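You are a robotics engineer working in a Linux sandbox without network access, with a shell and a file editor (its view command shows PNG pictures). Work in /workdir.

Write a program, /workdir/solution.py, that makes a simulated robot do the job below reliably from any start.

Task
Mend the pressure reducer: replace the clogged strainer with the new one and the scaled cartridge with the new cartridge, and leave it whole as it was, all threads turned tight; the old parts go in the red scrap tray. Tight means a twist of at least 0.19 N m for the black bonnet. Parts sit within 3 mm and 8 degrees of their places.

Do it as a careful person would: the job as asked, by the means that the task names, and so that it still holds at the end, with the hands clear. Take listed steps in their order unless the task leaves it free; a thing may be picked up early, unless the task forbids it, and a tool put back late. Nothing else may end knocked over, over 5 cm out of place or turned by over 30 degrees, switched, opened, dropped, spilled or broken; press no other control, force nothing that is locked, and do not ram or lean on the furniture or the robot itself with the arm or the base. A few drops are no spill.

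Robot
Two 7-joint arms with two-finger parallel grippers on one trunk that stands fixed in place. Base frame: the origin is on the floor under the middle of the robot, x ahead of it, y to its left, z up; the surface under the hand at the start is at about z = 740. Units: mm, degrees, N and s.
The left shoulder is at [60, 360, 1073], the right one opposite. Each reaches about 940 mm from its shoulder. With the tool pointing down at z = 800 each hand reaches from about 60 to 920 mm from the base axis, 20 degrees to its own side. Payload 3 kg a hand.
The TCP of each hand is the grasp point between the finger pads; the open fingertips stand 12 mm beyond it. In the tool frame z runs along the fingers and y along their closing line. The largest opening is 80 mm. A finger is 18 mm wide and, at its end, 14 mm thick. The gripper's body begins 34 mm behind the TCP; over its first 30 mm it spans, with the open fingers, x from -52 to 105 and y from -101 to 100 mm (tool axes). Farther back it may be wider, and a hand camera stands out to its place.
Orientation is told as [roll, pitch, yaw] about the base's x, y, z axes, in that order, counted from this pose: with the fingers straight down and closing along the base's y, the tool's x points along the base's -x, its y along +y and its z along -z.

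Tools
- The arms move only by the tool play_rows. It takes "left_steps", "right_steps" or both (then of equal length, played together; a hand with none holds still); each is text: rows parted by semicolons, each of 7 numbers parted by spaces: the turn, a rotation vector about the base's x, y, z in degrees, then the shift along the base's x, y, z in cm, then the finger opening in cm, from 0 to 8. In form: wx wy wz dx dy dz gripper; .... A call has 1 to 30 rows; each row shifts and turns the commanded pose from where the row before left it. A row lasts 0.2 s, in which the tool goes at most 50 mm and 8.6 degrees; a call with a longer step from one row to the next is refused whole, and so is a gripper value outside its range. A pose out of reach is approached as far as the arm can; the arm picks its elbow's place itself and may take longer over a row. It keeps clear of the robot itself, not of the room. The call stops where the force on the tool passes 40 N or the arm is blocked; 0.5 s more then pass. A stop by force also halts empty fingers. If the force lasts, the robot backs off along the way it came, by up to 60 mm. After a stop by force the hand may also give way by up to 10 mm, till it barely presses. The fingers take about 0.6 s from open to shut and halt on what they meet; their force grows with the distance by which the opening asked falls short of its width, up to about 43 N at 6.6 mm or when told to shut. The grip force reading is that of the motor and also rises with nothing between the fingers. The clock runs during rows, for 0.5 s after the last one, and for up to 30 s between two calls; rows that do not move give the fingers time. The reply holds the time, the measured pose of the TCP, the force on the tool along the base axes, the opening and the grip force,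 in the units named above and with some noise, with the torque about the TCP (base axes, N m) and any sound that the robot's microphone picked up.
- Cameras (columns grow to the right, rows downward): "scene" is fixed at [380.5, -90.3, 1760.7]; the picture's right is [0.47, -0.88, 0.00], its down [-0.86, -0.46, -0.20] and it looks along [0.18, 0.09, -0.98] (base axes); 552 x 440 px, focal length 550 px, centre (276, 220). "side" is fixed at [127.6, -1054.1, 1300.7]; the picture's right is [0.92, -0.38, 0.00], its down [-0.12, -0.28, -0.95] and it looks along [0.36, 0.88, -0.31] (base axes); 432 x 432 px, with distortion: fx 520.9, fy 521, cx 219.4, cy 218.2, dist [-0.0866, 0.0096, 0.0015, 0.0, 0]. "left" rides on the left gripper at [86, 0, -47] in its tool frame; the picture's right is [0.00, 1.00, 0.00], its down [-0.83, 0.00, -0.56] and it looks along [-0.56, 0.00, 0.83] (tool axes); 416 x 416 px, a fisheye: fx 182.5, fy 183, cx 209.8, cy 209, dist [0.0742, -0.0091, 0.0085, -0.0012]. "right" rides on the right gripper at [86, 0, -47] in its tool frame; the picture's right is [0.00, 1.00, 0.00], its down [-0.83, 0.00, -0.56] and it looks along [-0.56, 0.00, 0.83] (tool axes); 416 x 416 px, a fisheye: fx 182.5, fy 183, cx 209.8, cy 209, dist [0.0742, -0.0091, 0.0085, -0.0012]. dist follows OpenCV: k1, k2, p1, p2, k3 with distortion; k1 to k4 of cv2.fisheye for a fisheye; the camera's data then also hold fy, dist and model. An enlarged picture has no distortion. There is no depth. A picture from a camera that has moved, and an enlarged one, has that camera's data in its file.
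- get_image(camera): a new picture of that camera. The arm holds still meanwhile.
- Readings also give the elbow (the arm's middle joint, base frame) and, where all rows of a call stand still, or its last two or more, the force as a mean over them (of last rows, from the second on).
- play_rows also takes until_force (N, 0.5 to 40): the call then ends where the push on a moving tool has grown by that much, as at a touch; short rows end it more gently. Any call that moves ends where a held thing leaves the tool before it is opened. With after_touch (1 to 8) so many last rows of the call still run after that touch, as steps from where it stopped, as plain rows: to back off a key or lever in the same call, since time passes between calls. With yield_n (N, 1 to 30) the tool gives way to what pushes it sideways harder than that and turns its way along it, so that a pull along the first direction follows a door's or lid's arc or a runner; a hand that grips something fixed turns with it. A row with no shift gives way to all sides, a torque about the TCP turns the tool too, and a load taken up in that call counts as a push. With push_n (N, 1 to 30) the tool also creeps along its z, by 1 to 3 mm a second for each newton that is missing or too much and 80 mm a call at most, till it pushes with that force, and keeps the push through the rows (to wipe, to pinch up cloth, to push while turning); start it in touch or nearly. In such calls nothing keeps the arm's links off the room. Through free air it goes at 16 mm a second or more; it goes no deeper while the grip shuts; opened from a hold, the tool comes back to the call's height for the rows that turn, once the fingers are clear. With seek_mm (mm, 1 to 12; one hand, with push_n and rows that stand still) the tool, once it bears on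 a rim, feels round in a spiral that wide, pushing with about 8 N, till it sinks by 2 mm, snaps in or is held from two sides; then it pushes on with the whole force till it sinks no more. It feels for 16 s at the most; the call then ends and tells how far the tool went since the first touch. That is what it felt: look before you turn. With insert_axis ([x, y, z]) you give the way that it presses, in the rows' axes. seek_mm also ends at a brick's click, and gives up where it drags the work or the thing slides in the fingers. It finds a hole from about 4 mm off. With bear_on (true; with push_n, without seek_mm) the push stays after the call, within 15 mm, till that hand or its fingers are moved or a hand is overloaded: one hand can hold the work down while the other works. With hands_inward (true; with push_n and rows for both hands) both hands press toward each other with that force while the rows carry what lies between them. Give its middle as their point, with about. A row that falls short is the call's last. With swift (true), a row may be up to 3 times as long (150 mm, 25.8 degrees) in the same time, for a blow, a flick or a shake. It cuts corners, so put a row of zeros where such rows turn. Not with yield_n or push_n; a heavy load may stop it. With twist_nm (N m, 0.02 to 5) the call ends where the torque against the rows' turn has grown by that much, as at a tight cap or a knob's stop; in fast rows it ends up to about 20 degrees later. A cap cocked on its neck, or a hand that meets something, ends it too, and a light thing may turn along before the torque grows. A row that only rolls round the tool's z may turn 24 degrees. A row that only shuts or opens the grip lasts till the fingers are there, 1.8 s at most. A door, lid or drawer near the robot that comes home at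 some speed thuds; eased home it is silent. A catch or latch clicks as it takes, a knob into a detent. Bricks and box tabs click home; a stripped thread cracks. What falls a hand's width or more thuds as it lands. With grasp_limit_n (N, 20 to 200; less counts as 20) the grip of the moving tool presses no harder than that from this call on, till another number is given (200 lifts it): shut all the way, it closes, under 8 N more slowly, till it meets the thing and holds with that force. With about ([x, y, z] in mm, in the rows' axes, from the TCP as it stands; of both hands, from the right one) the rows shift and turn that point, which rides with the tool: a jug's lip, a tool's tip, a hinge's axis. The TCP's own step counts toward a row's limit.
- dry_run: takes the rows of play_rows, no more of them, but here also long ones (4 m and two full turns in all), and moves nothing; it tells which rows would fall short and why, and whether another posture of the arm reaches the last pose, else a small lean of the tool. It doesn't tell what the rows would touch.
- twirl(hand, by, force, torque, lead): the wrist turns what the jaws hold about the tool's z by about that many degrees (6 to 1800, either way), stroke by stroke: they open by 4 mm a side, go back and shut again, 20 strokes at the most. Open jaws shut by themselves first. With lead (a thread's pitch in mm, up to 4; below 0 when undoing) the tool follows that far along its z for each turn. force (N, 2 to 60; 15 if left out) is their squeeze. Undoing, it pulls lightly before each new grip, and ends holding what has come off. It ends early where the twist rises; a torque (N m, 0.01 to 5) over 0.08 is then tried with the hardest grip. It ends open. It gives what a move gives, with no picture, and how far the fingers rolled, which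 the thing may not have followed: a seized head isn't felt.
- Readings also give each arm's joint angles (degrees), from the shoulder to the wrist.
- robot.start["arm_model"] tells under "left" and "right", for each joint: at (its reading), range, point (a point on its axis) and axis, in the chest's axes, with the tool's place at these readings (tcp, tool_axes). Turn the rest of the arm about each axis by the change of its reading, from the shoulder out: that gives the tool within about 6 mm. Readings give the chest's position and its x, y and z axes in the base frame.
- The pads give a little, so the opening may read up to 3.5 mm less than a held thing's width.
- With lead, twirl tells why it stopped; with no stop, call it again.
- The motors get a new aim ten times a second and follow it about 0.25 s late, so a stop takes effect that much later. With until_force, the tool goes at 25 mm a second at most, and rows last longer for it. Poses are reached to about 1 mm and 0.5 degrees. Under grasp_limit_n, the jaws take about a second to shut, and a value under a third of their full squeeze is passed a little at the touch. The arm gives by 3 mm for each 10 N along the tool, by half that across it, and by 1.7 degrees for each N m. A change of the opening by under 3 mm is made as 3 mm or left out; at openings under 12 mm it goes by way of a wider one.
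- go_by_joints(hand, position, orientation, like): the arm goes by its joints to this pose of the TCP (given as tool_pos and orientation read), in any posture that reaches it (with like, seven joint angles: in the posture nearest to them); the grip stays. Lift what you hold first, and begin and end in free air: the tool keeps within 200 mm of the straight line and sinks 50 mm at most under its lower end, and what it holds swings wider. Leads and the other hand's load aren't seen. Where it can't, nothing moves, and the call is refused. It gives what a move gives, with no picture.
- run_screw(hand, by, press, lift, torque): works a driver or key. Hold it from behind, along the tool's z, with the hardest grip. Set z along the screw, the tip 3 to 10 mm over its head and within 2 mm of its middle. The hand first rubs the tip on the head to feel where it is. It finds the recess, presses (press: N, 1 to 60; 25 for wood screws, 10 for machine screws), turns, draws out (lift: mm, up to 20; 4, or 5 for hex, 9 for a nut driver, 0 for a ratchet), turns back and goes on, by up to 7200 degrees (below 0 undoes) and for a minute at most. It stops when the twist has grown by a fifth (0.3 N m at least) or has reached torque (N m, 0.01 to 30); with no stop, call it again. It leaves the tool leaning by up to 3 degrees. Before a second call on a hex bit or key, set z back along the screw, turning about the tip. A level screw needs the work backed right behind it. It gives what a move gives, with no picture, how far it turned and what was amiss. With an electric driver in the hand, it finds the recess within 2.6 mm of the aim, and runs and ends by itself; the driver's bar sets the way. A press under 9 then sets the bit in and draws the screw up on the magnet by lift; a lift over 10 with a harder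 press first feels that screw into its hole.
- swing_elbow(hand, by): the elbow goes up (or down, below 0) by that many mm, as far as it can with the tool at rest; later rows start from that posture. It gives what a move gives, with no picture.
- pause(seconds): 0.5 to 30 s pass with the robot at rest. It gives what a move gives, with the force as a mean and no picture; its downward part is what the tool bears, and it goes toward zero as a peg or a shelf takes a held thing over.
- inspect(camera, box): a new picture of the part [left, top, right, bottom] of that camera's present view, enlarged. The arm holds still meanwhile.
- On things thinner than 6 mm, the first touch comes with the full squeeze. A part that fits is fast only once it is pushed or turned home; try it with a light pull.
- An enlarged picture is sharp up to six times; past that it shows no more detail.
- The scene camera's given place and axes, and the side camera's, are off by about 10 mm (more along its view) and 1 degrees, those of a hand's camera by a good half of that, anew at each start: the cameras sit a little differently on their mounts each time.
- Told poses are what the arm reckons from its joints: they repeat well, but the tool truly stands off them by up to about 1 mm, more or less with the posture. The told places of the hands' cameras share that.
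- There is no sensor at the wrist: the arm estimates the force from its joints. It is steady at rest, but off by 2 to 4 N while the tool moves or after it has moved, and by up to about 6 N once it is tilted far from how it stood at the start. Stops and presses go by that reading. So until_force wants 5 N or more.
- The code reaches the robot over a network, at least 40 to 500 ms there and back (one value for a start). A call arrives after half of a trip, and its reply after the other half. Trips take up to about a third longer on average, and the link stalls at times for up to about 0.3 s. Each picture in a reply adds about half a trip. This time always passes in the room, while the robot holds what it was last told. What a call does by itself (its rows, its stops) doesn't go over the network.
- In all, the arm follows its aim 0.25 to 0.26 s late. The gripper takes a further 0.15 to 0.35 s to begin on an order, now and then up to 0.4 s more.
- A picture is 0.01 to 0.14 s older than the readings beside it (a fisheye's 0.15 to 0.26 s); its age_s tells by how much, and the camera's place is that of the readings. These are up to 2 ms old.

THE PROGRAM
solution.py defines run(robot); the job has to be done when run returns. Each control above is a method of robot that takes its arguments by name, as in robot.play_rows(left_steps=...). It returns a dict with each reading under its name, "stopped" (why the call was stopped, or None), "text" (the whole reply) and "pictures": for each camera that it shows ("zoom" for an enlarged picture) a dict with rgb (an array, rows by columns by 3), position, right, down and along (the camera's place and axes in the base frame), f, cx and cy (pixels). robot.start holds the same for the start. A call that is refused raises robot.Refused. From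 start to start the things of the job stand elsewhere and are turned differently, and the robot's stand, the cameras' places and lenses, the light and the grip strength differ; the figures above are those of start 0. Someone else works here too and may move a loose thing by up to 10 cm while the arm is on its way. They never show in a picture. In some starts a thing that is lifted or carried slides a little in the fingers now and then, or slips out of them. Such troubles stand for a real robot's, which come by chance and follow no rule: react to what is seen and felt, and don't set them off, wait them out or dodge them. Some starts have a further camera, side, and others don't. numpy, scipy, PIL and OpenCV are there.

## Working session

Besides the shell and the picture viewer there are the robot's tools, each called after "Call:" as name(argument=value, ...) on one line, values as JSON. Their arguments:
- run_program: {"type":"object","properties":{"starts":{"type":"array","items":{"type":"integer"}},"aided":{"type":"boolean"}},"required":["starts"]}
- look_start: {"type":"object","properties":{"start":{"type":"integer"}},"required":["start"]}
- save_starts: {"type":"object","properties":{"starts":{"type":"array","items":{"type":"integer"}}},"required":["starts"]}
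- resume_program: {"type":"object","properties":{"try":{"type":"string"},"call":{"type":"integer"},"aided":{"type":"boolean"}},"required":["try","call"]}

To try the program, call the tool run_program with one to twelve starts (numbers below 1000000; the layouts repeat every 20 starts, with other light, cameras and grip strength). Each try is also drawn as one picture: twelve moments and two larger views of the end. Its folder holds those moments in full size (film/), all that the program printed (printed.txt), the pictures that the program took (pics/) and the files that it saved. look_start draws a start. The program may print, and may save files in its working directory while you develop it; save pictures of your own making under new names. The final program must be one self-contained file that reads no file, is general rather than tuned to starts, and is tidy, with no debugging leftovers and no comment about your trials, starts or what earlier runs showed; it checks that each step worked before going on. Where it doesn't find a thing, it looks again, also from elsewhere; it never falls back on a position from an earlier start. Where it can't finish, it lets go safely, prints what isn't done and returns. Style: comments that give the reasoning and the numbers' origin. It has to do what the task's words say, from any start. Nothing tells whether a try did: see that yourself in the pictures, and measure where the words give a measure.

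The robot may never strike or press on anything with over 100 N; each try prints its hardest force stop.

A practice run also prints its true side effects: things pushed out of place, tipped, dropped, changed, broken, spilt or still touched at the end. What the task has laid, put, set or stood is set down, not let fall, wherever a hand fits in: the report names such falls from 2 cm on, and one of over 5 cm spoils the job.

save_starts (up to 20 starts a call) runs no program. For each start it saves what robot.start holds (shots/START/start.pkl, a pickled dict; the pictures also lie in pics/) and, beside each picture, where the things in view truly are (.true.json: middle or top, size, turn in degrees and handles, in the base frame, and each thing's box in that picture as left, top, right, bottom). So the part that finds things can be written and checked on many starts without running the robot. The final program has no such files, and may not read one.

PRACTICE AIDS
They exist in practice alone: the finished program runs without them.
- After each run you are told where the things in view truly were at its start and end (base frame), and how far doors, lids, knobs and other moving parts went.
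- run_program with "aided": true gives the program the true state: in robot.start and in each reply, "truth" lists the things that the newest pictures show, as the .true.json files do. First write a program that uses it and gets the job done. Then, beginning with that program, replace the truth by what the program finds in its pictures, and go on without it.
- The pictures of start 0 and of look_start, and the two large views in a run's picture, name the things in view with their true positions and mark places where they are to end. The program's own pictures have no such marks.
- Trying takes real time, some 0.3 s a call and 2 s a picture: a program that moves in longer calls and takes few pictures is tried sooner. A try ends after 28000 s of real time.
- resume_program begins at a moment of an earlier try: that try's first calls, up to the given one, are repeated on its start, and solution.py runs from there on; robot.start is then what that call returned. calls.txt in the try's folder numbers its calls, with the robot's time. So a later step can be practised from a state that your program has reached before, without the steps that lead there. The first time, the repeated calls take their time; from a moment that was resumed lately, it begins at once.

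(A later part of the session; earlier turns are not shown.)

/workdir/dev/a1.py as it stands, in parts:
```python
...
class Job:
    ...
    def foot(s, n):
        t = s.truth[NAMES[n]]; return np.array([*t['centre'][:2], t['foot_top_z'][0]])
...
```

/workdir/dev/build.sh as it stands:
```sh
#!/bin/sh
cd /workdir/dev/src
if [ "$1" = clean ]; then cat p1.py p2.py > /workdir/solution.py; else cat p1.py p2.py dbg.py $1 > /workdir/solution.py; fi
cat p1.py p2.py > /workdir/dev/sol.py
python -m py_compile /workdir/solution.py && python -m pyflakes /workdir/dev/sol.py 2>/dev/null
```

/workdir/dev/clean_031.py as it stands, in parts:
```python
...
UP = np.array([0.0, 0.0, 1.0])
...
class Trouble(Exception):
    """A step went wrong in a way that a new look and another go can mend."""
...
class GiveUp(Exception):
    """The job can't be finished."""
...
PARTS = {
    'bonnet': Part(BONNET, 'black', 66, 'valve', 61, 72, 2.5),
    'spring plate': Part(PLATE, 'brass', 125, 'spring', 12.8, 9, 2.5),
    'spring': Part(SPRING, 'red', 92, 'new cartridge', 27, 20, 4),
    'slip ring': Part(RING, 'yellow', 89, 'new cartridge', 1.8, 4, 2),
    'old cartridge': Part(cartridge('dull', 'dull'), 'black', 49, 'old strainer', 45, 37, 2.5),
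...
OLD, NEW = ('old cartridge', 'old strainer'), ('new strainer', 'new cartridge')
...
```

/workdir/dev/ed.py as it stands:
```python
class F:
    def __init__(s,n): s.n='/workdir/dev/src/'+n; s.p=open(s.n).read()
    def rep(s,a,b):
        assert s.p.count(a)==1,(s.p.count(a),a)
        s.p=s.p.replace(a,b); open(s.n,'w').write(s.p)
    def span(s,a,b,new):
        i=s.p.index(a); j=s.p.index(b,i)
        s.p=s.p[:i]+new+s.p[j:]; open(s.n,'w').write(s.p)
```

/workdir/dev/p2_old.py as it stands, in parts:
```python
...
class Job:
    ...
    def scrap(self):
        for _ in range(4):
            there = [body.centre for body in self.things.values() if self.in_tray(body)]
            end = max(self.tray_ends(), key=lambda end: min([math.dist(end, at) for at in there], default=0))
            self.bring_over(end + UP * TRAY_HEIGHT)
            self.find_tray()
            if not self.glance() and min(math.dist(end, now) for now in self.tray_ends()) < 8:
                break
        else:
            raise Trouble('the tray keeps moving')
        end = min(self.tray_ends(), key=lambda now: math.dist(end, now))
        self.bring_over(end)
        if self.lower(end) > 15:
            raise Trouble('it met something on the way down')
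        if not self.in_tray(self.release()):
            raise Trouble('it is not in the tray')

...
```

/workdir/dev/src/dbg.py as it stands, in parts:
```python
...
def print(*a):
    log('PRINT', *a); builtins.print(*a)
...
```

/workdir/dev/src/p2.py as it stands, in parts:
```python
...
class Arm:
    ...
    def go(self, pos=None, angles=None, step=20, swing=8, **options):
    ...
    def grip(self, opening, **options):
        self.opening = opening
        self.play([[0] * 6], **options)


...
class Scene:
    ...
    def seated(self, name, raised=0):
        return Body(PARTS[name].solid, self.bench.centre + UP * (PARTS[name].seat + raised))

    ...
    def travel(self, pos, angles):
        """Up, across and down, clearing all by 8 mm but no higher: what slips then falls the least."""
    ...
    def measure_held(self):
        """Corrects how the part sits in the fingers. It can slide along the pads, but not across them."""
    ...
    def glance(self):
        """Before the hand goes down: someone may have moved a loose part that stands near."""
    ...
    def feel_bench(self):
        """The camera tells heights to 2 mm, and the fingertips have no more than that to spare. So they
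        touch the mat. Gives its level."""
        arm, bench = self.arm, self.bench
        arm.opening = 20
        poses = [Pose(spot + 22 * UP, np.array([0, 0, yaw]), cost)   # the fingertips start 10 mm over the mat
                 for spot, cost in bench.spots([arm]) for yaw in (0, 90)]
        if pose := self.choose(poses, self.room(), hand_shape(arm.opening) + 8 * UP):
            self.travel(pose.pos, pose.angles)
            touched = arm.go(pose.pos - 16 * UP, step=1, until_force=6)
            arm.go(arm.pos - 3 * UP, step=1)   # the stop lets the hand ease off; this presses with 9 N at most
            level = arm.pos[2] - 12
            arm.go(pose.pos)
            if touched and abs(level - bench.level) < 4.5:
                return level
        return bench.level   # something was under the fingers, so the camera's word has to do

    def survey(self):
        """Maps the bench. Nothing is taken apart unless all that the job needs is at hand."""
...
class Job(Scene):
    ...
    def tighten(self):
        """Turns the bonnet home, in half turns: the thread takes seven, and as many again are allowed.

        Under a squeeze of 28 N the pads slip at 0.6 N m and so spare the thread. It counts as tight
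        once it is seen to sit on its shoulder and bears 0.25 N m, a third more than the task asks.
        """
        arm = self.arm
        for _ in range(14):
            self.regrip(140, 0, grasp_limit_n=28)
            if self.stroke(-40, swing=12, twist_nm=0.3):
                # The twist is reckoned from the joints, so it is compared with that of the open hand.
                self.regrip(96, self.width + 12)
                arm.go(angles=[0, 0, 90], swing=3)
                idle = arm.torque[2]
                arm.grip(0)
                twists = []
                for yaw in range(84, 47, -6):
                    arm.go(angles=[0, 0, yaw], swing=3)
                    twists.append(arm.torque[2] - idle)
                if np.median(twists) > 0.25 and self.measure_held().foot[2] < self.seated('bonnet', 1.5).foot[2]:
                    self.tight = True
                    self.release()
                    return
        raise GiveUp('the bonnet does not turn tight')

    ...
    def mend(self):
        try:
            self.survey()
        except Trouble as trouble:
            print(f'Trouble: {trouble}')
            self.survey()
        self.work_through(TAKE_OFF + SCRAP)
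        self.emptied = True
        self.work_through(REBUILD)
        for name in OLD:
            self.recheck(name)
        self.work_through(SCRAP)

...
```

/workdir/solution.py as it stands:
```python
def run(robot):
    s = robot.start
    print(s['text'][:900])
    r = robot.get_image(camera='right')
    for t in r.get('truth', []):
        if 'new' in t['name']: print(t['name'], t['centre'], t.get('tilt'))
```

Call:
resume_program(try="031_start203", call=64, aided=true)

```text
start 203: the program ran to its end; ended at 98 s after 1 calls; force stops 0; side effects: none; picture: runs/033_start203/film.png
truly, at the start (base frame, mm): new strainer middle [568.0, -181.0, 759.0], turned 88.0 degrees; new cartridge middle [695.0, -132.0, 769.0], turned 8.0 degrees; black bonnet middle [535.0, -35.0, 857.0], turned -90.0 degrees; scrap top [487.0, 174.0, 744.0], turned -54.0 degrees; long cut tube middle [640.0, 260.0, 754.0], turned 0.0 degrees; long cut tube middle [688.0, 260.0, 754.0], turned 0.0 degrees; long cut tube middle [592.0, 260.0, 754.0], turned 0.0 degrees; red-handled ball valve middle [504.0, 349.0, 765.0], turned -84.0 degrees; red scrap tray middle [487.0, 174.0, 754.0], turned -54.0 degrees; bright copper tee middle [447.0, 286.0, 749.0], turned 175.0 degrees; pressure reducer leaflet middle [854.0, -30.0, 873.0], turned -92.0 degrees
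truly, at the end (base frame, mm): new strainer middle [568.0, -181.0, 759.0], turned 88.0 degrees; new cartridge middle [695.0, -132.0, 769.0], turned 8.0 degrees; black bonnet middle [535.0, -35.0, 857.0], turned -90.0 degrees; scrap top [487.0, 174.0, 744.0], turned -54.0 degrees; pressure reducer leaflet middle [854.0, -30.0, 873.0], turned -92.0 degrees; blue soldering case middle [745.0, -520.0, 759.0], turned -90.0 degrees; red scrap tray middle [487.0, 174.0, 754.0], turned -54.0 degrees; blue-handled ball valve middle [484.0, 562.0, 765.0], turned -98.0 degrees; bright end cap middle [444.0, 450.0, 747.0], turned 90.0 degrees; bright end cap middle [450.0, 505.0, 747.0], turned 90.0 degrees; bright end cap middle [452.0, 395.0, 747.0], turned 90.0 degrees; red-handled ball valve middle [504.0, 349.0, 765.0], turned -84.0 degrees; bright copper elbow middle [517.0, 456.0, 749.0], turned 155.0 degrees; medium cut tube middle [558.0, 622.0, 778.0], turned 90.0 degrees; bright copper tee middle [457.0, 634.0, 749.0], turned -172.0 degrees; bright copper tee middle [447.0, 286.0, 749.0], turned 175.0 degrees
time: 97.7
left_tool_pos: [399.9, 479.8, 1149.8]
left_orientation: [0.0, 0.2, 0.1]
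left_wrist_force: [-0.3, 0.2, -0.1]
left_torque: [0.06, -0.03, 0.04]
left_finger_gap: 80.0
left_gripper_force: 0.0
left_joint angles: [-4.3, -37.0, -12.2, 141.0, -7.5, 75.7, -12.1]
left_elbow: [-67.1, 368.0, 1374.0]
right_tool_pos: [614.4, -178.7, 866.0]
right_orientation: [0.0, -0.3, 0.0]
right_wrist_force: [-1.7, 1.0, 1.6]
right_torque: [-0.1, -0.35, 0.04]
right_finger_gap: 20.5
right_gripper_force: 0.2
right_joint angles: [4.7, 23.6, 13.5, 120.3, -9.1, 36.7, 24.3]
right_elbow: [257.7, -325.1, 1331.0]
right joints allow a turn about the tool's z of: [140.0, -260.0]
chest position: [-0.0, 0.0, 1073.1]
chest axes: [[1.0, -0.0001, 0.0], [0.0001, 1.0, 0.0], [0.0, 0.0, 1.0]]
new strainer [568.0, -181.0, 759.0] 0
new cartridge [695.0, -132.0, 769.0] 0
```

```bash
cd /workdir/dev && python - <<'E'
from ed import F
f=F('p2.py')
f.rep('''            self.travel(pose.pos, pose.angles)
            touched = arm.go(pose.pos - 16 * UP, step=1, until_force=6)
''','''            self.travel(pose.pos + UP * max(PARTS[name].solid.height for name in NEW), pose.angles)
            self.glance()
            if arm.go(pose.pos, step=4, until_force=8):
                raise Trouble('the hand met something on the way down')
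            touched = arm.go(pose.pos - 16 * UP, step=1, until_force=6)
''')
f.rep('''        try:
            self.survey()
        except Trouble as trouble:
            print(f'Trouble: {trouble}')
            self.survey()
''','''        for _ in range(4):
            try:
                self.survey()
                break
            except Trouble as trouble:
                print(f'Trouble: {trouble}')
        else:
            raise GiveUp('the bench could not be mapped')
''')
f.rep('''                    self.tight = True
''','''                    print(f'The bonnet bears a twist of {np.median(twists):.2f} N m.')
                    self.tight = True
''')
E
./build.sh clean; awk 'length>120' ../solution.py | wc -l; diff clean_031.py ../solution.py
```

```text
0
1231c1231,1234
<             self.travel(pose.pos, pose.angles)
---
>             self.travel(pose.pos + UP * max(PARTS[name].solid.height for name in NEW), pose.angles)
>             self.glance()
>             if arm.go(pose.pos, step=4, until_force=8):
>                 raise Trouble('the hand met something on the way down')
1565a1569
>                     print(f'The bonnet bears a twist of {np.median(twists):.2f} N m.')
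1626,1630c1630,1637
<         try:
<             self.survey()
<         except Trouble as trouble:
<             print(f'Trouble: {trouble}')
<             self.survey()
---
>         for _ in range(4):
>             try:
>                 self.survey()
>                 break
>             except Trouble as trouble:
>                 print(f'Trouble: {trouble}')
>         else:
>             raise GiveUp('the bench could not be mapped')
```

Call:
run_program(starts=[203,220,227,228,230,231,235,236,237,238,239], aided=false)

```text
start 203: the program ran to its end; ended at 676 s after 424 calls; force stops 0; side effects: none; picture: runs/034_start203/film.png
truly, at the start (base frame, mm): new strainer middle [568.0, -181.0, 759.0], turned 88.0 degrees; new cartridge middle [695.0, -132.0, 769.0], turned 8.0 degrees; black bonnet middle [535.0, -35.0, 857.0], turned -90.0 degrees; scrap top [487.0, 174.0, 744.0], turned -54.0 degrees; long cut tube middle [640.0, 260.0, 754.0], turned 0.0 degrees; long cut tube middle [688.0, 260.0, 754.0], turned 0.0 degrees; long cut tube middle [592.0, 260.0, 754.0], turned 0.0 degrees; red-handled ball valve middle [504.0, 349.0, 765.0], turned -84.0 degrees; red scrap tray middle [487.0, 174.0, 754.0], turned -54.0 degrees; bright copper tee middle [447.0, 286.0, 749.0], turned 175.0 degrees; pressure reducer leaflet middle [854.0, -30.0, 873.0], turned -92.0 degrees
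truly, at the end (base frame, mm): new strainer middle [534.0, -35.0, 803.0], turned 87.0 degrees; new cartridge middle [534.0, -34.0, 818.0], turned 8.0 degrees; black bonnet middle [535.0, -35.0, 857.0], turned 93.0 degrees; clogged strainer middle [467.0, 160.0, 763.0], turned -59.0 degrees; scaled cartridge middle [506.0, 188.0, 773.0], turned -90.0 degrees; scrap top [487.0, 174.0, 744.0], turned -54.0 degrees; red scrap tray middle [487.0, 174.0, 754.0], turned -54.0 degrees; bright copper tee middle [447.0, 286.0, 749.0], turned 175.0 degrees; long cut tube middle [592.0, 260.0, 754.0], turned 0.0 degrees; red-handled ball valve middle [504.0, 349.0, 765.0], turned -84.0 degrees; long cut tube middle [640.0, 260.0, 754.0], turned 0.0 degrees; bright end cap middle [452.0, 395.0, 747.0], turned 90.0 degrees; long cut tube middle [688.0, 260.0, 754.0], turned 0.0 degrees; blue-handled ball valve middle [484.0, 562.0, 765.0], turned -98.0 degrees; bright end cap middle [444.0, 450.0, 747.0], turned 90.0 degrees; bright end cap middle [450.0, 505.0, 747.0], turned 90.0 degrees
The bonnet bears a twist of 0.41 N m.
Done.

start 220: the program ran to its end; ended at 680 s after 424 calls; force stops 0; side effects: none; picture: runs/034_start220/film.png
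truly, at the start (base frame, mm): new strainer middle [639.0, -149.0, 759.0], turned -178.0 degrees; new cartridge middle [613.0, 0.0, 769.0], turned 73.0 degrees; black bonnet middle [535.0, -35.0, 857.0], turned -90.0 degrees; scrap top [481.0, 180.0, 744.0], turned -75.0 degrees; red scrap tray middle [481.0, 180.0, 754.0], turned -75.0 degrees; red-handled ball valve middle [504.0, 349.0, 765.0], turned -84.0 degrees; bright copper tee middle [447.0, 286.0, 749.0], turned 175.0 degrees; long cut tube middle [592.0, 260.0, 754.0], turned 0.0 degrees; long cut tube middle [640.0, 260.0, 754.0], turned 0.0 degrees; bright end cap middle [452.0, 395.0, 747.0], turned 90.0 degrees; long cut tube middle [688.0, 260.0, 754.0], turned 0.0 degrees; bright end cap middle [444.0, 450.0, 747.0], turned 90.0 degrees; bright copper elbow middle [518.0, 456.0, 749.0], turned 155.0 degrees
truly, at the end (base frame, mm): new strainer middle [535.0, -34.0, 803.0], turned -178.0 degrees; new cartridge middle [535.0, -34.0, 818.0], turned 73.0 degrees; black bonnet middle [535.0, -35.0, 857.0], turned 93.0 degrees; clogged strainer middle [506.0, 187.0, 763.0], turned -99.0 degrees; scaled cartridge middle [458.0, 176.0, 773.0], turned -90.0 degrees; scrap top [481.0, 180.0, 744.0], turned -75.0 degrees; red scrap tray middle [481.0, 180.0, 754.0], turned -75.0 degrees; long cut tube middle [592.0, 260.0, 754.0], turned 0.0 degrees; bright copper tee middle [447.0, 286.0, 749.0], turned 175.0 degrees; red-handled ball valve middle [504.0, 349.0, 765.0], turned -84.0 degrees; long cut tube middle [640.0, 260.0, 754.0], turned 0.0 degrees; long cut tube middle [688.0, 260.0, 754.0], turned 0.0 degrees; bright end cap middle [452.0, 395.0, 747.0], turned 90.0 degrees; bright copper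 elbow middle [518.0, 456.0, 749.0], turned 155.0 degrees; bright end cap middle [444.0, 450.0, 747.0], turned 90.0 degrees; blue-handled ball valve middle [484.0, 562.0, 765.0], turned -98.0 degrees
The bonnet bears a twist of 0.38 N m.
Done.

start 227: the program ran to its end; ended at 693 s after 426 calls; force stops 0; side effects: none; picture: runs/034_start227/film.png
truly, at the start (base frame, mm): new strainer middle [438.0, -47.0, 759.0], turned -24.0 degrees; new cartridge middle [447.0, -185.0, 769.0], turned 124.0 degrees; black bonnet middle [535.0, -135.0, 857.0], turned -90.0 degrees; scrap top [691.0, -121.0, 744.0], turned -10.0 degrees; bright copper tee middle [447.0, 186.0, 749.0], turned 175.0 degrees
truly, at the end (base frame, mm): new strainer middle [536.0, -135.0, 803.0], turned -25.0 degrees; new cartridge middle [536.0, -136.0, 818.0], turned 124.0 degrees; black bonnet middle [535.0, -135.0, 857.0], turned 93.0 degrees; clogged strainer middle [687.0, -146.0, 763.0], turned -74.0 degrees; scaled cartridge middle [695.0, -99.0, 773.0], turned -89.0 degrees; scrap top [691.0, -121.0, 744.0], turned -10.0 degrees; red scrap tray middle [691.0, -121.0, 754.0], turned -10.0 degrees; pressure reducer leaflet middle [911.0, -125.0, 873.0], turned -79.0 degrees; blue-handled ball valve middle [484.0, 462.0, 765.0], turned -98.0 degrees; medium cut tube middle [558.0, 522.0, 778.0], turned 90.0 degrees; bright copper tee middle [457.0, 534.0, 749.0], turned -172.0 degrees; bright end cap middle [450.0, 405.0, 747.0], turned 90.0 degrees; long cut tube middle [688.0, 160.0, 754.0], turned 0.0 degrees; long cut tube middle [640.0, 160.0, 754.0], turned 0.0 degrees; bright end cap middle [444.0, 350.0, 747.0], turned 90.0 degrees; long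 cut tube middle [592.0, 160.0, 754.0], turned 0.0 degrees
The bonnet bears a twist of 0.44 N m.
Done.

start 228: the program ran to its end; ended at 819 s after 429 calls; force stops 0; side effects: none; picture: runs/034_start228/film.png
truly, at the start (base frame, mm): new strainer middle [425.0, -87.0, 759.0], turned -178.0 degrees; new cartridge middle [549.0, -234.0, 769.0], turned 153.0 degrees; black bonnet middle [535.0, -85.0, 857.0], turned -90.0 degrees; scrap top [491.0, 93.0, 744.0], turned -86.0 degrees; long cut tube middle [592.0, 210.0, 754.0], turned 0.0 degrees; long cut tube middle [640.0, 210.0, 754.0], turned 0.0 degrees; red scrap tray middle [491.0, 93.0, 754.0], turned -86.0 degrees; long cut tube middle [688.0, 210.0, 754.0], turned 0.0 degrees; red-handled ball valve middle [504.0, 299.0, 765.0], turned -84.0 degrees; pressure reducer leaflet middle [809.0, -82.0, 873.0], turned -107.0 degrees; bright copper tee middle [447.0, 236.0, 749.0], turned 175.0 degrees
truly, at the end (base frame, mm): new strainer middle [536.0, -85.0, 803.0], turned -176.0 degrees; new cartridge middle [536.0, -86.0, 818.0], turned 153.0 degrees; black bonnet middle [535.0, -85.0, 857.0], turned -74.0 degrees; clogged strainer middle [517.0, 95.0, 763.0], turned -90.0 degrees; scaled cartridge middle [470.0, 92.0, 773.0], turned -90.0 degrees; scrap top [491.0, 93.0, 744.0], turned -86.0 degrees; red scrap tray middle [491.0, 93.0, 754.0], turned -86.0 degrees; long cut tube middle [592.0, 210.0, 754.0], turned 0.0 degrees; bright copper tee middle [447.0, 236.0, 749.0], turned 175.0 degrees; long cut tube middle [640.0, 210.0, 754.0], turned 0.0 degrees; red-handled ball valve middle [504.0, 299.0, 765.0], turned -84.0 degrees; long cut tube middle [688.0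, 210.0, 754.0], turned 0.0 degrees; bright end cap middle [452.0, 345.0, 747.0], turned 90.0 degrees; blue-handled ball valve middle [484.0, 512.0, 765.0], turned -98.0 degrees; pressure reducer leaflet middle [809.0, -82.0, 873.0], turned -107.0 degrees; bright end cap middle [450.0, 455.0, 747.0], turned 90.0 degrees
The bonnet bears a twist of 0.28 N m.
Done.

start 230: the program ran to its end; ended at 806 s after 437 calls; force stops 0; side effects: none; picture: runs/034_start230/film.png
truly, at the start (base frame, mm): new strainer middle [660.0, -15.0, 759.0], turned 33.0 degrees; new cartridge middle [672.0, 65.0, 769.0], turned -63.0 degrees; black bonnet middle [535.0, 15.0, 857.0], turned -90.0 degrees; scrap top [469.0, 217.0, 744.0], turned -86.0 degrees; red scrap tray middle [469.0, 217.0, 754.0], turned -86.0 degrees; bright copper tee middle [447.0, 336.0, 749.0], turned 175.0 degrees; long cut tube middle [592.0, 310.0, 754.0], turned 0.0 degrees; red-handled ball valve middle [504.0, 399.0, 765.0], turned -84.0 degrees; long cut tube middle [640.0, 310.0, 754.0], turned 0.0 degrees; long cut tube middle [688.0, 310.0, 754.0], turned 0.0 degrees; bright end cap middle [452.0, 445.0, 747.0], turned 90.0 degrees; blue soldering case middle [745.0, -470.0, 759.0], turned -90.0 degrees
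truly, at the end (base frame, mm): new strainer middle [534.0, 15.0, 803.0], turned 31.0 degrees; new cartridge middle [534.0, 16.0, 818.0], turned -64.0 degrees; black bonnet middle [535.0, 15.0, 857.0], turned 91.0 degrees; clogged strainer middle [494.0, 218.0, 763.0], turned -91.0 degrees; scaled cartridge middle [444.0, 217.0, 773.0], turned -90.0 degrees; scrap top [469.0, 217.0, 744.0], turned -86.0 degrees; red scrap tray middle [469.0, 217.0, 754.0], turned -86.0 degrees; long cut tube middle [592.0, 310.0, 754.0], turned 0.0 degrees; bright copper tee middle [447.0, 336.0, 749.0], turned 175.0 degrees; red-handled ball valve middle [504.0, 399.0, 765.0], turned -84.0 degrees; long cut tube middle [640.0, 310.0, 754.0], turned 0.0 degrees; long cut tube middle [688.0, 310.0, 754.0], turned 0.0 degrees; bright end cap middle [452.0, 445.0, 747.0], turned 90.0 degrees; bright end cap middle [444.0, 500.0, 747.0], turned 90.0 degrees; bright copper elbow middle [517.0, 506.0, 749.0], turned 155.0 degrees; bright end cap middle [450.0, 555.0, 747.0], turned 90.0 degrees
Trouble: the new strainer may have been moved
The bonnet bears a twist of 0.46 N m.
Done.

start 231: the program ran to its end; ended at 873 s after 445 calls; force stops 0; side effects: none; picture: runs/034_start231/film.png
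truly, at the start (base frame, mm): new strainer middle [693.0, 26.0, 759.0], turned -14.0 degrees; new cartridge middle [679.0, -174.0, 769.0], turned 154.0 degrees; black bonnet middle [535.0, -85.0, 857.0], turned -90.0 degrees; scrap top [481.0, 119.0, 744.0], turned -98.0 degrees; long cut tube middle [592.0, 210.0, 754.0], turned 0.0 degrees; long cut tube middle [640.0, 210.0, 754.0], turned 0.0 degrees; long cut tube middle [688.0, 210.0, 754.0], turned 0.0 degrees; red-handled ball valve middle [504.0, 299.0, 765.0], turned -84.0 degrees; red scrap tray middle [481.0, 119.0, 754.0], turned -98.0 degrees; bright copper tee middle [447.0, 236.0, 749.0], turned 175.0 degrees; bright end cap middle [452.0, 345.0, 747.0], turned 90.0 degrees; bright copper elbow middle [517.0, 406.0, 749.0], turned 155.0 degrees
truly, at the end (base frame, mm): new strainer middle [535.0, -85.0, 803.0], turned -13.0 degrees; new cartridge middle [536.0, -85.0, 818.0], turned 154.0 degrees; black bonnet middle [535.0, -85.0, 857.0], turned 94.0 degrees; clogged strainer middle [504.0, 114.0, 763.0], turned -134.0 degrees; scaled cartridge middle [459.0, 122.0, 773.0], turned -90.0 degrees; scrap top [481.0, 119.0, 744.0], turned -98.0 degrees; red scrap tray middle [481.0, 119.0, 754.0], turned -98.0 degrees; long cut tube middle [592.0, 210.0, 754.0], turned 0.0 degrees; bright copper tee middle [447.0, 236.0, 749.0], turned 175.0 degrees; long cut tube middle [640.0, 210.0, 754.0], turned 0.0 degrees; red-handled ball valve middle [504.0, 299.0, 765.0], turned -84.0 degrees; long cut tube middle [688.0, 210.0, 754.0], turned 0.0 degrees; bright end cap middle [452.0, 345.0, 747.0], turned 90.0 degrees; blue-handled ball valve middle [484.0, 512.0, 765.0], turned -98.0 degrees;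 bright end cap middle [450.0, 455.0, 747.0], turned 90.0 degrees; bright copper elbow middle [517.0, 406.0, 749.0], turned 155.0 degrees
Trouble: the fingers missed it
The bonnet bears a twist of 0.31 N m.
Done.

start 235: the program ran to its end; ended at 749 s after 465 calls; force stops 0; side effects: none; picture: runs/034_start235/film.png
truly, at the start (base frame, mm): new strainer middle [602.0, -153.0, 759.0], turned 46.0 degrees; new cartridge middle [686.0, 37.0, 769.0], turned -31.0 degrees; black bonnet middle [535.0, 15.0, 857.0], turned -90.0 degrees; scrap top [479.0, 193.0, 744.0], turned -57.0 degrees; long cut tube middle [592.0, 310.0, 754.0], turned 0.0 degrees; red scrap tray middle [479.0, 193.0, 754.0], turned -57.0 degrees; long cut tube middle [640.0, 310.0, 754.0], turned 0.0 degrees; long cut tube middle [688.0, 310.0, 754.0], turned 0.0 degrees; red-handled ball valve middle [504.0, 399.0, 765.0], turned -84.0 degrees; bright copper tee middle [447.0, 336.0, 749.0], turned 175.0 degrees; bright end cap middle [452.0, 445.0, 747.0], turned 90.0 degrees; bright copper elbow middle [517.0, 506.0, 749.0], turned 155.0 degrees; bright end cap middle [444.0, 500.0, 747.0], turned 90.0 degrees
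truly, at the end (base frame, mm): new strainer middle [535.0, 16.0, 803.0], turned 47.0 degrees; new cartridge middle [536.0, 16.0, 818.0], turned -31.0 degrees; red valve spring middle [536.0, 16.0, 852.0], turned -104.0 degrees; brass spring plate middle [536.0, 16.0, 876.0], turned -179.0 degrees; black bonnet middle [535.0, 15.0, 857.0], turned 93.0 degrees; clogged strainer middle [460.0, 179.0, 763.0], turned 165.0 degrees; scaled cartridge middle [501.0, 206.0, 773.0], turned -90.0 degrees; scrap top [479.0, 193.0, 744.0], turned -57.0 degrees; red scrap tray middle [479.0, 193.0, 754.0], turned -57.0 degrees; bright copper tee middle [447.0, 336.0, 749.0], turned 175.0 degrees; long cut tube middle [592.0, 310.0, 754.0], turned 0.0 degrees; red-handled ball valve middle [504.0, 399.0, 765.0], turned -84.0 degrees; long cut tube middle [640.0, 310.0, 754.0], turned 0.0 degrees; long cut tube middle [688.0, 310.0, 754.0], turned 0.0 degrees; bright end cap middle [452.0, 445.0, 747.0], turned 90.0 degrees; bright end cap middle [444.0, 500.0, 747.0], turned 90.0 degrees
Trouble: the spring may have been moved
The bonnet bears a twist of 0.41 N m.
Done.

start 236: the program ran to its end; ended at 756 s after 457 calls; force stops 0; side effects: none; picture: runs/034_start236/film.png
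truly, at the start (base frame, mm): new strainer middle [455.0, -261.0, 759.0], turned 88.0 degrees; new cartridge middle [636.0, -231.0, 769.0], turned -148.0 degrees; black bonnet middle [535.0, -135.0, 857.0], turned -90.0 degrees; scrap top [487.0, 54.0, 744.0], turned -62.0 degrees; red scrap tray middle [487.0, 54.0, 754.0], turned -62.0 degrees; long cut tube middle [592.0, 160.0, 754.0], turned 0.0 degrees; long cut tube middle [640.0, 160.0, 754.0], turned 0.0 degrees; long cut tube middle [688.0, 160.0, 754.0], turned 0.0 degrees; pressure reducer leaflet middle [836.0, -93.0, 873.0], turned -88.0 degrees
truly, at the end (base frame, mm): new strainer middle [536.0, -135.0, 803.0], turned 87.0 degrees; new cartridge middle [536.0, -135.0, 818.0], turned -149.0 degrees; black bonnet middle [535.0, -135.0, 857.0], turned 46.0 degrees; clogged strainer middle [465.0, 42.0, 763.0], turned -90.0 degrees; scaled cartridge middle [509.0, 66.0, 773.0], turned 150.0 degrees; scrap top [488.0, 54.0, 744.0], turned -62.0 degrees; red scrap tray middle [488.0, 54.0, 754.0], turned -62.0 degrees; bright copper tee middle [447.0, 186.0, 749.0], turned 175.0 degrees; long cut tube middle [592.0, 160.0, 754.0], turned 0.0 degrees; red-handled ball valve middle [504.0, 249.0, 765.0], turned -84.0 degrees; long cut tube middle [640.0, 160.0, 754.0], turned 0.0 degrees; long cut tube middle [688.0, 160.0, 754.0], turned 0.0 degrees; bright end cap middle [452.0, 295.0, 747.0], turned 90.0 degrees; blue-handled ball valve middle [484.0, 462.0, 765.0], turned -98.0 degrees; medium cut tube middle [558.0, 522.0, 778.0], turned 90.0 degrees; bright copper tee middle [457.0, 534.0, 749.0], turned -172.0 degrees
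The bonnet bears a twist of 0.35 N m.
Done.

start 237: the program ran to its end; ended at 814 s after 490 calls; force stops 0; side effects: none; picture: runs/034_start237/film.png
truly, at the start (base frame, mm): new strainer middle [472.0, 4.0, 759.0], turned 91.0 degrees; new cartridge middle [718.0, -144.0, 769.0], turned -159.0 degrees; black bonnet middle [535.0, -35.0, 857.0], turned -90.0 degrees; scrap top [475.0, 161.0, 744.0], turned -97.0 degrees; red scrap tray middle [475.0, 161.0, 754.0], turned -97.0 degrees; long cut tube middle [592.0, 260.0, 754.0], turned 0.0 degrees; bright copper tee middle [447.0, 286.0, 749.0], turned 175.0 degrees; red-handled ball valve middle [504.0, 349.0, 765.0], turned -84.0 degrees; long cut tube middle [640.0, 260.0, 754.0], turned 0.0 degrees; long cut tube middle [688.0, 260.0, 754.0], turned 0.0 degrees; bright end cap middle [452.0, 395.0, 747.0], turned 90.0 degrees; bright end cap middle [444.0, 450.0, 747.0], turned 90.0 degrees; bright copper elbow middle [517.0, 456.0, 749.0], turned 155.0 degrees
truly, at the end (base frame, mm): new strainer middle [535.0, -35.0, 803.0], turned 90.0 degrees; new cartridge middle [534.0, -35.0, 818.0], turned -159.0 degrees; black bonnet middle [535.0, -35.0, 857.0], turned 93.0 degrees; clogged strainer middle [499.0, 157.0, 763.0], turned -165.0 degrees; scaled cartridge middle [453.0, 164.0, 773.0], turned -90.0 degrees; scrap top [475.0, 161.0, 744.0], turned -97.0 degrees; red scrap tray middle [475.0, 161.0, 754.0], turned -97.0 degrees; long cut tube middle [592.0, 260.0, 754.0], turned 0.0 degrees; bright copper tee middle [447.0, 286.0, 749.0], turned 175.0 degrees; long cut tube middle [640.0, 260.0, 754.0], turned 0.0 degrees; red-handled ball valve middle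 [504.0, 349.0, 765.0], turned -84.0 degrees; long cut tube middle [688.0, 260.0, 754.0], turned 0.0 degrees; bright end cap middle [452.0, 395.0, 747.0], turned 90.0 degrees; blue-handled ball valve middle [484.0, 562.0, 765.0], turned -98.0 degrees; bright end cap middle [444.0, 450.0, 747.0], turned 90.0 degrees; bright end cap middle [450.0, 505.0, 747.0], turned 90.0 degrees
Trouble: stopped in row 4 (right hand): the held thing left the tool
Trouble: stopped in row 4 (right hand): the held thing left the tool
The bonnet bears a twist of 0.46 N m.
Done.

start 238: the program ran to its end; ended at 880 s after 475 calls; force stops 0; side effects: none; picture: runs/034_start238/film.png
truly, at the start (base frame, mm): new strainer middle [431.0, -142.0, 759.0], turned 62.0 degrees; new cartridge middle [391.0, 61.0, 769.0], turned 160.0 degrees; black bonnet middle [485.0, 15.0, 857.0], turned -90.0 degrees; scrap top [471.0, 189.0, 744.0], turned -78.0 degrees; red scrap tray middle [471.0, 189.0, 754.0], turned -78.0 degrees; long cut tube middle [542.0, 310.0, 754.0], turned 0.0 degrees; red-handled ball valve middle [454.0, 399.0, 765.0], turned -84.0 degrees; bright copper tee middle [397.0, 336.0, 749.0], turned 175.0 degrees; long cut tube middle [590.0, 310.0, 754.0], turned 0.0 degrees; long cut tube middle [638.0, 310.0, 754.0], turned 0.0 degrees; bright end cap middle [402.0, 445.0, 747.0], turned 90.0 degrees; bright copper elbow middle [467.0, 506.0, 749.0], turned 155.0 degrees; blue soldering case middle [695.0, -470.0, 759.0], turned -90.0 degrees; bright end cap middle [394.0, 500.0, 747.0], turned 90.0 degrees
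truly, at the end (base frame, mm): new strainer middle [485.0, 16.0, 803.0], turned 63.0 degrees; new cartridge middle [485.0, 16.0, 818.0], turned 160.0 degrees; black bonnet middle [485.0, 15.0, 857.0], turned 92.0 degrees; clogged strainer middle [447.0, 184.0, 763.0], turned -75.0 degrees; scaled cartridge middle [494.0, 194.0, 773.0], turned -90.0 degrees; scrap top [471.0, 189.0, 744.0], turned -78.0 degrees; red scrap tray middle [471.0, 189.0, 754.0], turned -78.0 degrees; long cut tube middle [542.0, 310.0, 754.0], turned 0.0 degrees; bright copper tee middle [397.0, 336.0, 749.0], turned 175.0 degrees; long cut tube middle [590.0, 310.0, 754.0], turned 0.0 degrees; red-handled ball valve middle [454.0, 399.0, 765.0], turned -84.0 degrees; long cut tube middle [638.0, 310.0, 754.0], turned 0.0 degrees; bright end cap middle [402.0, 445.0, 747.0], turned 90.0 degrees; bright end cap middle [394.0, 500.0, 747.0], turned 90.0 degrees; bright end cap middle [400.0, 555.0, 747.0], turned 90.0 degrees; bright copper elbow middle [467.0, 506.0, 749.0], turned 155.0 degrees
Trouble: the new cartridge may have been moved
The bonnet bears a twist of 0.44 N m.
Done.

start 239: the program ran to its end; ended at 877 s after 470 calls; force stops 0; side effects: none; picture: runs/034_start239/film.png
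truly, at the start (base frame, mm): new strainer middle [572.0, -194.0, 759.0], turned 148.0 degrees; new cartridge middle [401.0, -122.0, 769.0], turned 122.0 degrees; black bonnet middle [485.0, -85.0, 857.0], turned -90.0 degrees; scrap top [479.0, 95.0, 744.0], turned -87.0 degrees; long cut tube middle [542.0, 210.0, 754.0], turned 0.0 degrees; long cut tube middle [590.0, 210.0, 754.0], turned 0.0 degrees; red scrap tray middle [479.0, 95.0, 754.0], turned -87.0 degrees; long cut tube middle [638.0, 210.0, 754.0], turned 0.0 degrees; red-handled ball valve middle [454.0, 299.0, 765.0], turned -84.0 degrees; pressure reducer leaflet middle [792.0, -102.0, 873.0], turned -86.0 degrees; bright copper tee middle [397.0, 236.0, 749.0], turned 175.0 degrees; bright end cap middle [402.0, 345.0, 747.0], turned 90.0 degrees
truly, at the end (base frame, mm): new strainer middle [485.0, -84.0, 803.0], turned 146.0 degrees; new cartridge middle [484.0, -84.0, 818.0], turned 121.0 degrees; black bonnet middle [485.0, -85.0, 857.0], turned 91.0 degrees; clogged strainer middle [455.0, 92.0, 763.0], turned -105.0 degrees; scaled cartridge middle [502.0, 96.0, 773.0], turned -90.0 degrees; scrap top [479.0, 95.0, 744.0], turned -87.0 degrees; red scrap tray middle [479.0, 95.0, 754.0], turned -87.0 degrees; long cut tube middle [542.0, 210.0, 754.0], turned 0.0 degrees; bright copper tee middle [397.0, 236.0, 749.0], turned 175.0 degrees; long cut tube middle [590.0, 210.0, 754.0], turned 0.0 degrees; red-handled ball valve middle [454.0, 299.0, 765.0], turned -84.0 degrees; long cut tube middle [638.0, 210.0, 754.0], turned 0.0 degrees; blue-handled ball valve middle [434.0, 512.0, 765.0], turned -98.0 degrees; bright end cap middle [402.0, 345.0, 747.0], turned 90.0 degrees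; medium cut tube middle [508.0, 572.0, 778.0], turned 90.0 degrees; bright end cap middle [400.0, 455.0, 747.0], turned 90.0 degrees
The bonnet bears a twist of 0.47 N m.
Done.
```

```bash
cd /workdir && cp solution.py dev/clean_034.py && tail -62 runs/034_start228/calls.txt | awk '{printf "%s:%s:%s  ", $1,$2,$4}'; echo; grep -n -B12 -A14 pause runs/034_start231/calls.txt | awk '{printf "%s:%s:%s  ", $1,$2,$4}'
```

```text
368:689.2:play_rows  369:690.5:play_rows  370:691.8:play_rows  371:694.4:play_rows  372:696.5:play_rows  373:702.2:play_rows  374:703.6:play_rows  375:705.0:play_rows  376:707.8:play_rows  377:709.5:play_rows  378:715.2:play_rows  379:716.7:play_rows  380:718.0:play_rows  381:720.9:play_rows  382:722.8:play_rows  383:726.9:play_rows  384:728.4:play_rows  385:729.7:play_rows  386:732.6:play_rows  387:734.5:play_rows  388:739.1:play_rows  389:740.6:play_rows  390:741.8:play_rows  391:744.7:play_rows  392:746.4:play_rows  393:752.5:play_rows  394:753.9:play_rows  395:755.2:play_rows  396:758.1:play_rows  397:760.0:play_rows  398:764.9:play_rows  399:766.2:play_rows  400:767.5:play_rows  401:770.4:play_rows  402:772.5:play_rows  403:776.6:play_rows  404:777.9:play_rows  405:779.1:play_rows  406:781.5:play_rows  407:782.6:play_rows  408:784.1:play_rows  409:785.8:play_rows  410:787.2:play_rows  411:788.7:play_rows  412:790.2:play_rows  413:791.8:play_rows  414:793.3:play_rows  415:794.8:play_rows  416:796.3:play_rows  417:796.7:inspect  418:798.5:play_rows  419:800.0:play_rows  420:801.7:play_rows  421:802.1:inspect  422:803.1:dry_run  423:805.6:play_rows  424:808.9:play_rows  425:809.2:inspect  426:812.0:dry_run  427:813.5:play_rows  428:813.9:inspect  429:818.9:play_rows  
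293-293:548.7:play_rows  294-294:550.2:play_rows  295-295:551.9:play_rows  296-296:552.2:inspect  297-297:553.0:dry_run  298-298:555.5:play_rows  299-299:558.4:play_rows  300-300:558.8:get_image  301-301:559.4:inspect  302-302:562.6:play_rows  303-303:566.1:play_rows  304-304:567.6:play_rows  305:305:570.5:pause  306-306:571.9:play_rows  307-307:573.8:play_rows  308-308:574.2:get_image  309-309:575.0:inspect  310-310:588.1:dry_run  311-311:589.6:play_rows  312-312:592.6:play_rows  313-313:592.9:inspect  314-314:608.2:dry_run  315-315:610.5:play_rows  316-316:610.9:inspect  317-317:613.5:dry_run  318-318:615.9:play_rows  319-319:618.7:play_rows  
```

```bash
cd /workdir && cat dev/clean_034.py > solution.py && cat >> solution.py <<'E'


def run(robot):
    arm = Arm(robot, 'right')
    def bonnet():
        r = robot.get_image(camera='right')
        return [(t['centre'], t['yaw']) for t in r['truth'] if t['name'] == 'black bonnet']
    print('at', arm.pos, arm.angles, arm.gap, arm.torque, bonnet())
    def regrip(yaw, opening, **o):
        arm.grip(48.2); arm.go(angles=[0, 0, arm.aim_angles[2]]); arm.go(angles=[0, 0, yaw], swing=22); arm.grip(opening, **o)
    for limit in (28, 28, 200):
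        regrip(96, 48.2)
        arm.go(angles=[0, 0, 90], swing=3)
        idle = arm.torque[2]
        arm.grip(0, grasp_limit_n=limit)
        out = []
        for yaw in range(84, 47, -6):
            arm.go(angles=[0, 0, yaw], swing=3)
            out.append(round(arm.torque[2] - idle, 2))
        print(limit, 'idle', idle, out, bonnet())
    regrip(96, 48.2)
    out = []
    for yaw in range(90, 47, -6):
        arm.go(angles=[0, 0, yaw], swing=3)
        out.append(round(arm.torque[2], 2))
    print('open', out)
E
```

```text
(no output)
```

Call:
resume_program(try="034_start228", call=403, aided=true)

```text
start 228: the program ran to its end; ended at 856 s after 55 calls; force stops 0; side effects: none; picture: runs/035_start228/film.png
truly, at the start (base frame, mm): new strainer middle [425.0, -87.0, 759.0], turned -178.0 degrees; new cartridge middle [549.0, -234.0, 769.0], turned 153.0 degrees; black bonnet middle [535.0, -85.0, 857.0], turned -90.0 degrees; scrap top [491.0, 93.0, 744.0], turned -86.0 degrees; long cut tube middle [592.0, 210.0, 754.0], turned 0.0 degrees; long cut tube middle [640.0, 210.0, 754.0], turned 0.0 degrees; red scrap tray middle [491.0, 93.0, 754.0], turned -86.0 degrees; long cut tube middle [688.0, 210.0, 754.0], turned 0.0 degrees; red-handled ball valve middle [504.0, 299.0, 765.0], turned -84.0 degrees; pressure reducer leaflet middle [809.0, -82.0, 873.0], turned -107.0 degrees; bright copper tee middle [447.0, 236.0, 749.0], turned 175.0 degrees
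truly, at the end (base frame, mm): new strainer middle [536.0, -85.0, 803.0], turned -176.0 degrees; new cartridge middle [536.0, -86.0, 818.0], turned 153.0 degrees; black bonnet middle [535.0, -85.0, 857.0], turned -74.0 degrees; clogged strainer middle [517.0, 95.0, 763.0], turned -90.0 degrees; scaled cartridge middle [470.0, 92.0, 773.0], turned -90.0 degrees; scrap top [491.0, 93.0, 744.0], turned -86.0 degrees; red scrap tray middle [491.0, 93.0, 754.0], turned -86.0 degrees; pressure reducer leaflet middle [809.0, -82.0, 873.0], turned -107.0 degrees; long cut tube middle [592.0, 210.0, 754.0], turned 0.0 degrees; long cut tube middle [640.0, 210.0, 754.0], turned 0.0 degrees; long cut tube middle [688.0, 210.0, 754.0], turned 0.0 degrees; bright copper tee middle [447.0, 236.0, 749.0], turned 175.0 degrees; blue-handled ball valve middle [484.0, 512.0, 765.0], turned -98.0 degrees; red-handled ball valve middle [504.0, 299.0, 765.0], turned -84.0 degrees; bright end cap middle [450.0, 455.0, 747.0], turned 90.0 degrees; bright end cap middle [444.0, 400.0, 747.0], turned 90.0 degrees
at [535.5 -85.3 880.9] [  0.1  -0.1 -30.4] 35.0 [-0.01  0.14 -0.12] [([535.0, -85.0, 857.0], -61.0)]
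28 idle 0.04 [np.float64(0.26), np.float64(0.33), np.float64(0.61), np.float64(0.49), np.float64(0.34), np.float64(0.31), np.float64(0.0)] [([535.0, -85.0, 857.0], -74.0)]
28 idle 0.07 [np.float64(0.11), np.float64(0.02), np.float64(0.41), np.float64(0.39), np.float64(0.44), np.float64(0.27), np.float64(0.03)] [([535.0, -85.0, 857.0], -74.0)]
200 idle 0.08 [np.float64(0.24), np.float64(0.08), np.float64(0.55), np.float64(0.46), np.float64(0.28), np.float64(0.25), np.float64(0.15)] [([535.0, -85.0, 857.0], -74.0)]
open [np.float64(0.05), np.float64(0.04), np.float64(0.02), np.float64(0.03), np.float64(0.04), np.float64(0.0), np.float64(0.04), np.float64(0.04)]
```

```bash
cd /workdir/runs/034_start231 && ls pics | grep png | tr '\n' ' '; ls film
```

```text
000_left.png 000_right.png 000_scene.png 000_side.png 003_left.png 004_zoom.png 007_zoom.png 010_zoom.png 012_zoom.png 015_zoom.png 017_zoom.png 020_zoom.png 022_zoom.png 025_zoom.png 031_right.png 032_zoom.png 034_zoom.png 037_zoom.png 039_zoom.png 042_zoom.png 044_zoom.png 047_zoom.png 049_zoom.png 052_zoom.png 056_right.png 059_right.png 061_right.png 064_right.png 065_right.png 066_right.png 067_zoom.png 072_zoom.png 073_right.png 075_zoom.png 079_zoom.png 084_right.png 094_right.png 095_zoom.png 100_zoom.png 143_right.png 144_zoom.png 147_zoom.png 151_zoom.png 156_right.png 157_zoom.png 166_right.png 167_zoom.png 170_zoom.png 175_zoom.png 179_right.png 180_zoom.png 189_right.png 190_zoom.png 194_zoom.png 198_zoom.png 203_right.png 204_zoom.png 213_right.png 214_zoom.png 217_zoom.png 221_zoom.png 225_right.png 226_zoom.png 235_right.png 236_right.png 238_zoom.png 241_zoom.png 246_zoom.png 250_right.png 251_zoom.png 260_right.png 261_right.png 265_zoom.png 268_zoom.png 273_zoom.png 278_right.png 279_zoom.png 287_zoom.png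 288_zoom.png 291_zoom.png 295_zoom.png 299_right.png 300_zoom.png 309_zoom.png 310_zoom.png 313_zoom.png 318_zoom.png 322_right.png 323_zoom.png 330_zoom.png 331_zoom.png 335_zoom.png 339_zoom.png 343_right.png 344_zoom.png 352_right.png 353_zoom.png 357_zoom.png 361_zoom.png 365_right.png 366_zoom.png 373_zoom.png 374_zoom.png 378_zoom.png 382_zoom.png 386_right.png 387_zoom.png 394_zoom.png 395_zoom.png 399_zoom.png 403_zoom.png 407_right.png 408_zoom.png 415_zoom.png 416_zoom.png 421_zoom.png 425_zoom.png 428_right.png 429_zoom.png 484_zoom.png 488_zoom.png 492_zoom.png 495_zoom.png 00_0s.png
01_38s.png
02_67s.png
03_109s.png
04_141s.png
05_211s.png
06_268s.png
07_375s.png
08_462s.png
09_644s.png
10_760s.png
11_873s.png
```

```bash
cd /workdir && cp dev/clean_034.py solution.py && cd runs/034_start231 && python - <<'E'
import cv2, numpy as np, glob
fs=sorted(glob.glob('pics/*.png'))
# the pictures in the order of the calls that took them
calls=[l.split() for l in open('calls.txt') if l[0].isdigit()]
pc=[c for c in calls if c[3] in('get_image','inspect')]
fs=[f for f in fs if not f.startswith('pics/000')]
print(len(fs),len(pc))
sel=[(c,f) for c,f in zip(pc,fs) if 290<int(c[0])<335]
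ims=[]
for c,n in sel[:10]:
    im=cv2.resize(cv2.imread(n),(320,320)); cv2.putText(im,c[0]+' '+n[5:],(5,15),0,0.5,(0,255,255),1); ims.append(im)
while len(ims)<10: ims.append(ims[0]*0)
cv2.imwrite('/workdir/dev/m231.png',np.vstack([np.hstack(ims[:5]),np.hstack(ims[5:])]))
E
```

```text
119 119
```

View /workdir/dev/m231.png

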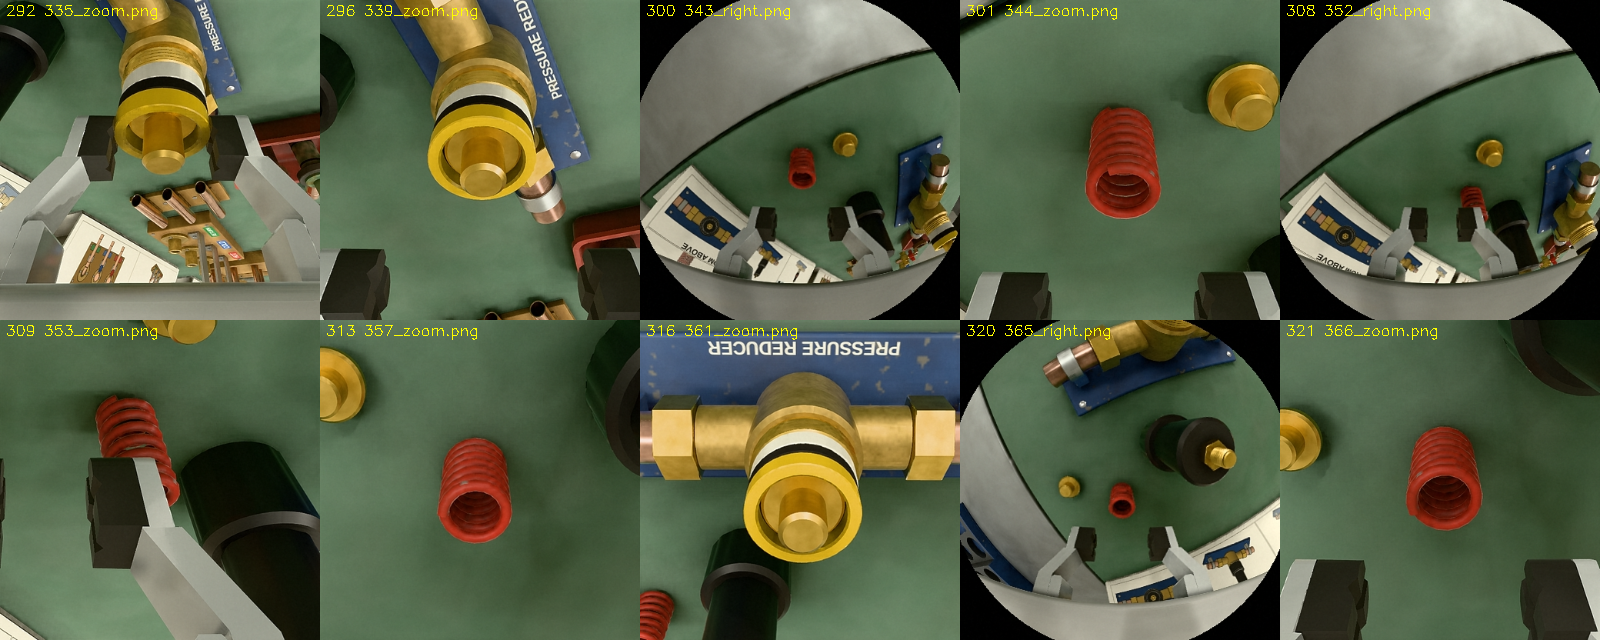

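```bash
cd /workdir/dev && python - <<'E'
from ed import F
f=F('p2.py')
f.rep('''                if np.median(twists) > 0.25 and self.measure_held().foot[2] < self.seated('bonnet', 1.5).foot[2]:
                    print(f'The bonnet bears a twist of {np.median(twists):.2f} N m.')
''','''                twist = sorted(twists)[-3]   # it sags each time the pads slip, so three readings have to reach it
                if twist > 0.25 and self.measure_held().foot[2] < self.seated('bonnet', 1.5).foot[2]:
                    print(f'The bonnet bears a twist of {twist:.2f} N m.')
''')
E
./build.sh clean; awk 'length>120' ../solution.py | wc -l; diff clean_034.py ../solution.py; cp ../solution.py clean_036.py
```

```text
0
1568,1569c1568,1570
<                 if np.median(twists) > 0.25 and self.measure_held().foot[2] < self.seated('bonnet', 1.5).foot[2]:
<                     print(f'The bonnet bears a twist of {np.median(twists):.2f} N m.')
---
>                 twist = sorted(twists)[-3]   # it sags each time the pads slip, so three readings have to reach it
>                 if twist > 0.25 and self.measure_held().foot[2] < self.seated('bonnet', 1.5).foot[2]:
>                     print(f'The bonnet bears a twist of {twist:.2f} N m.')
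```

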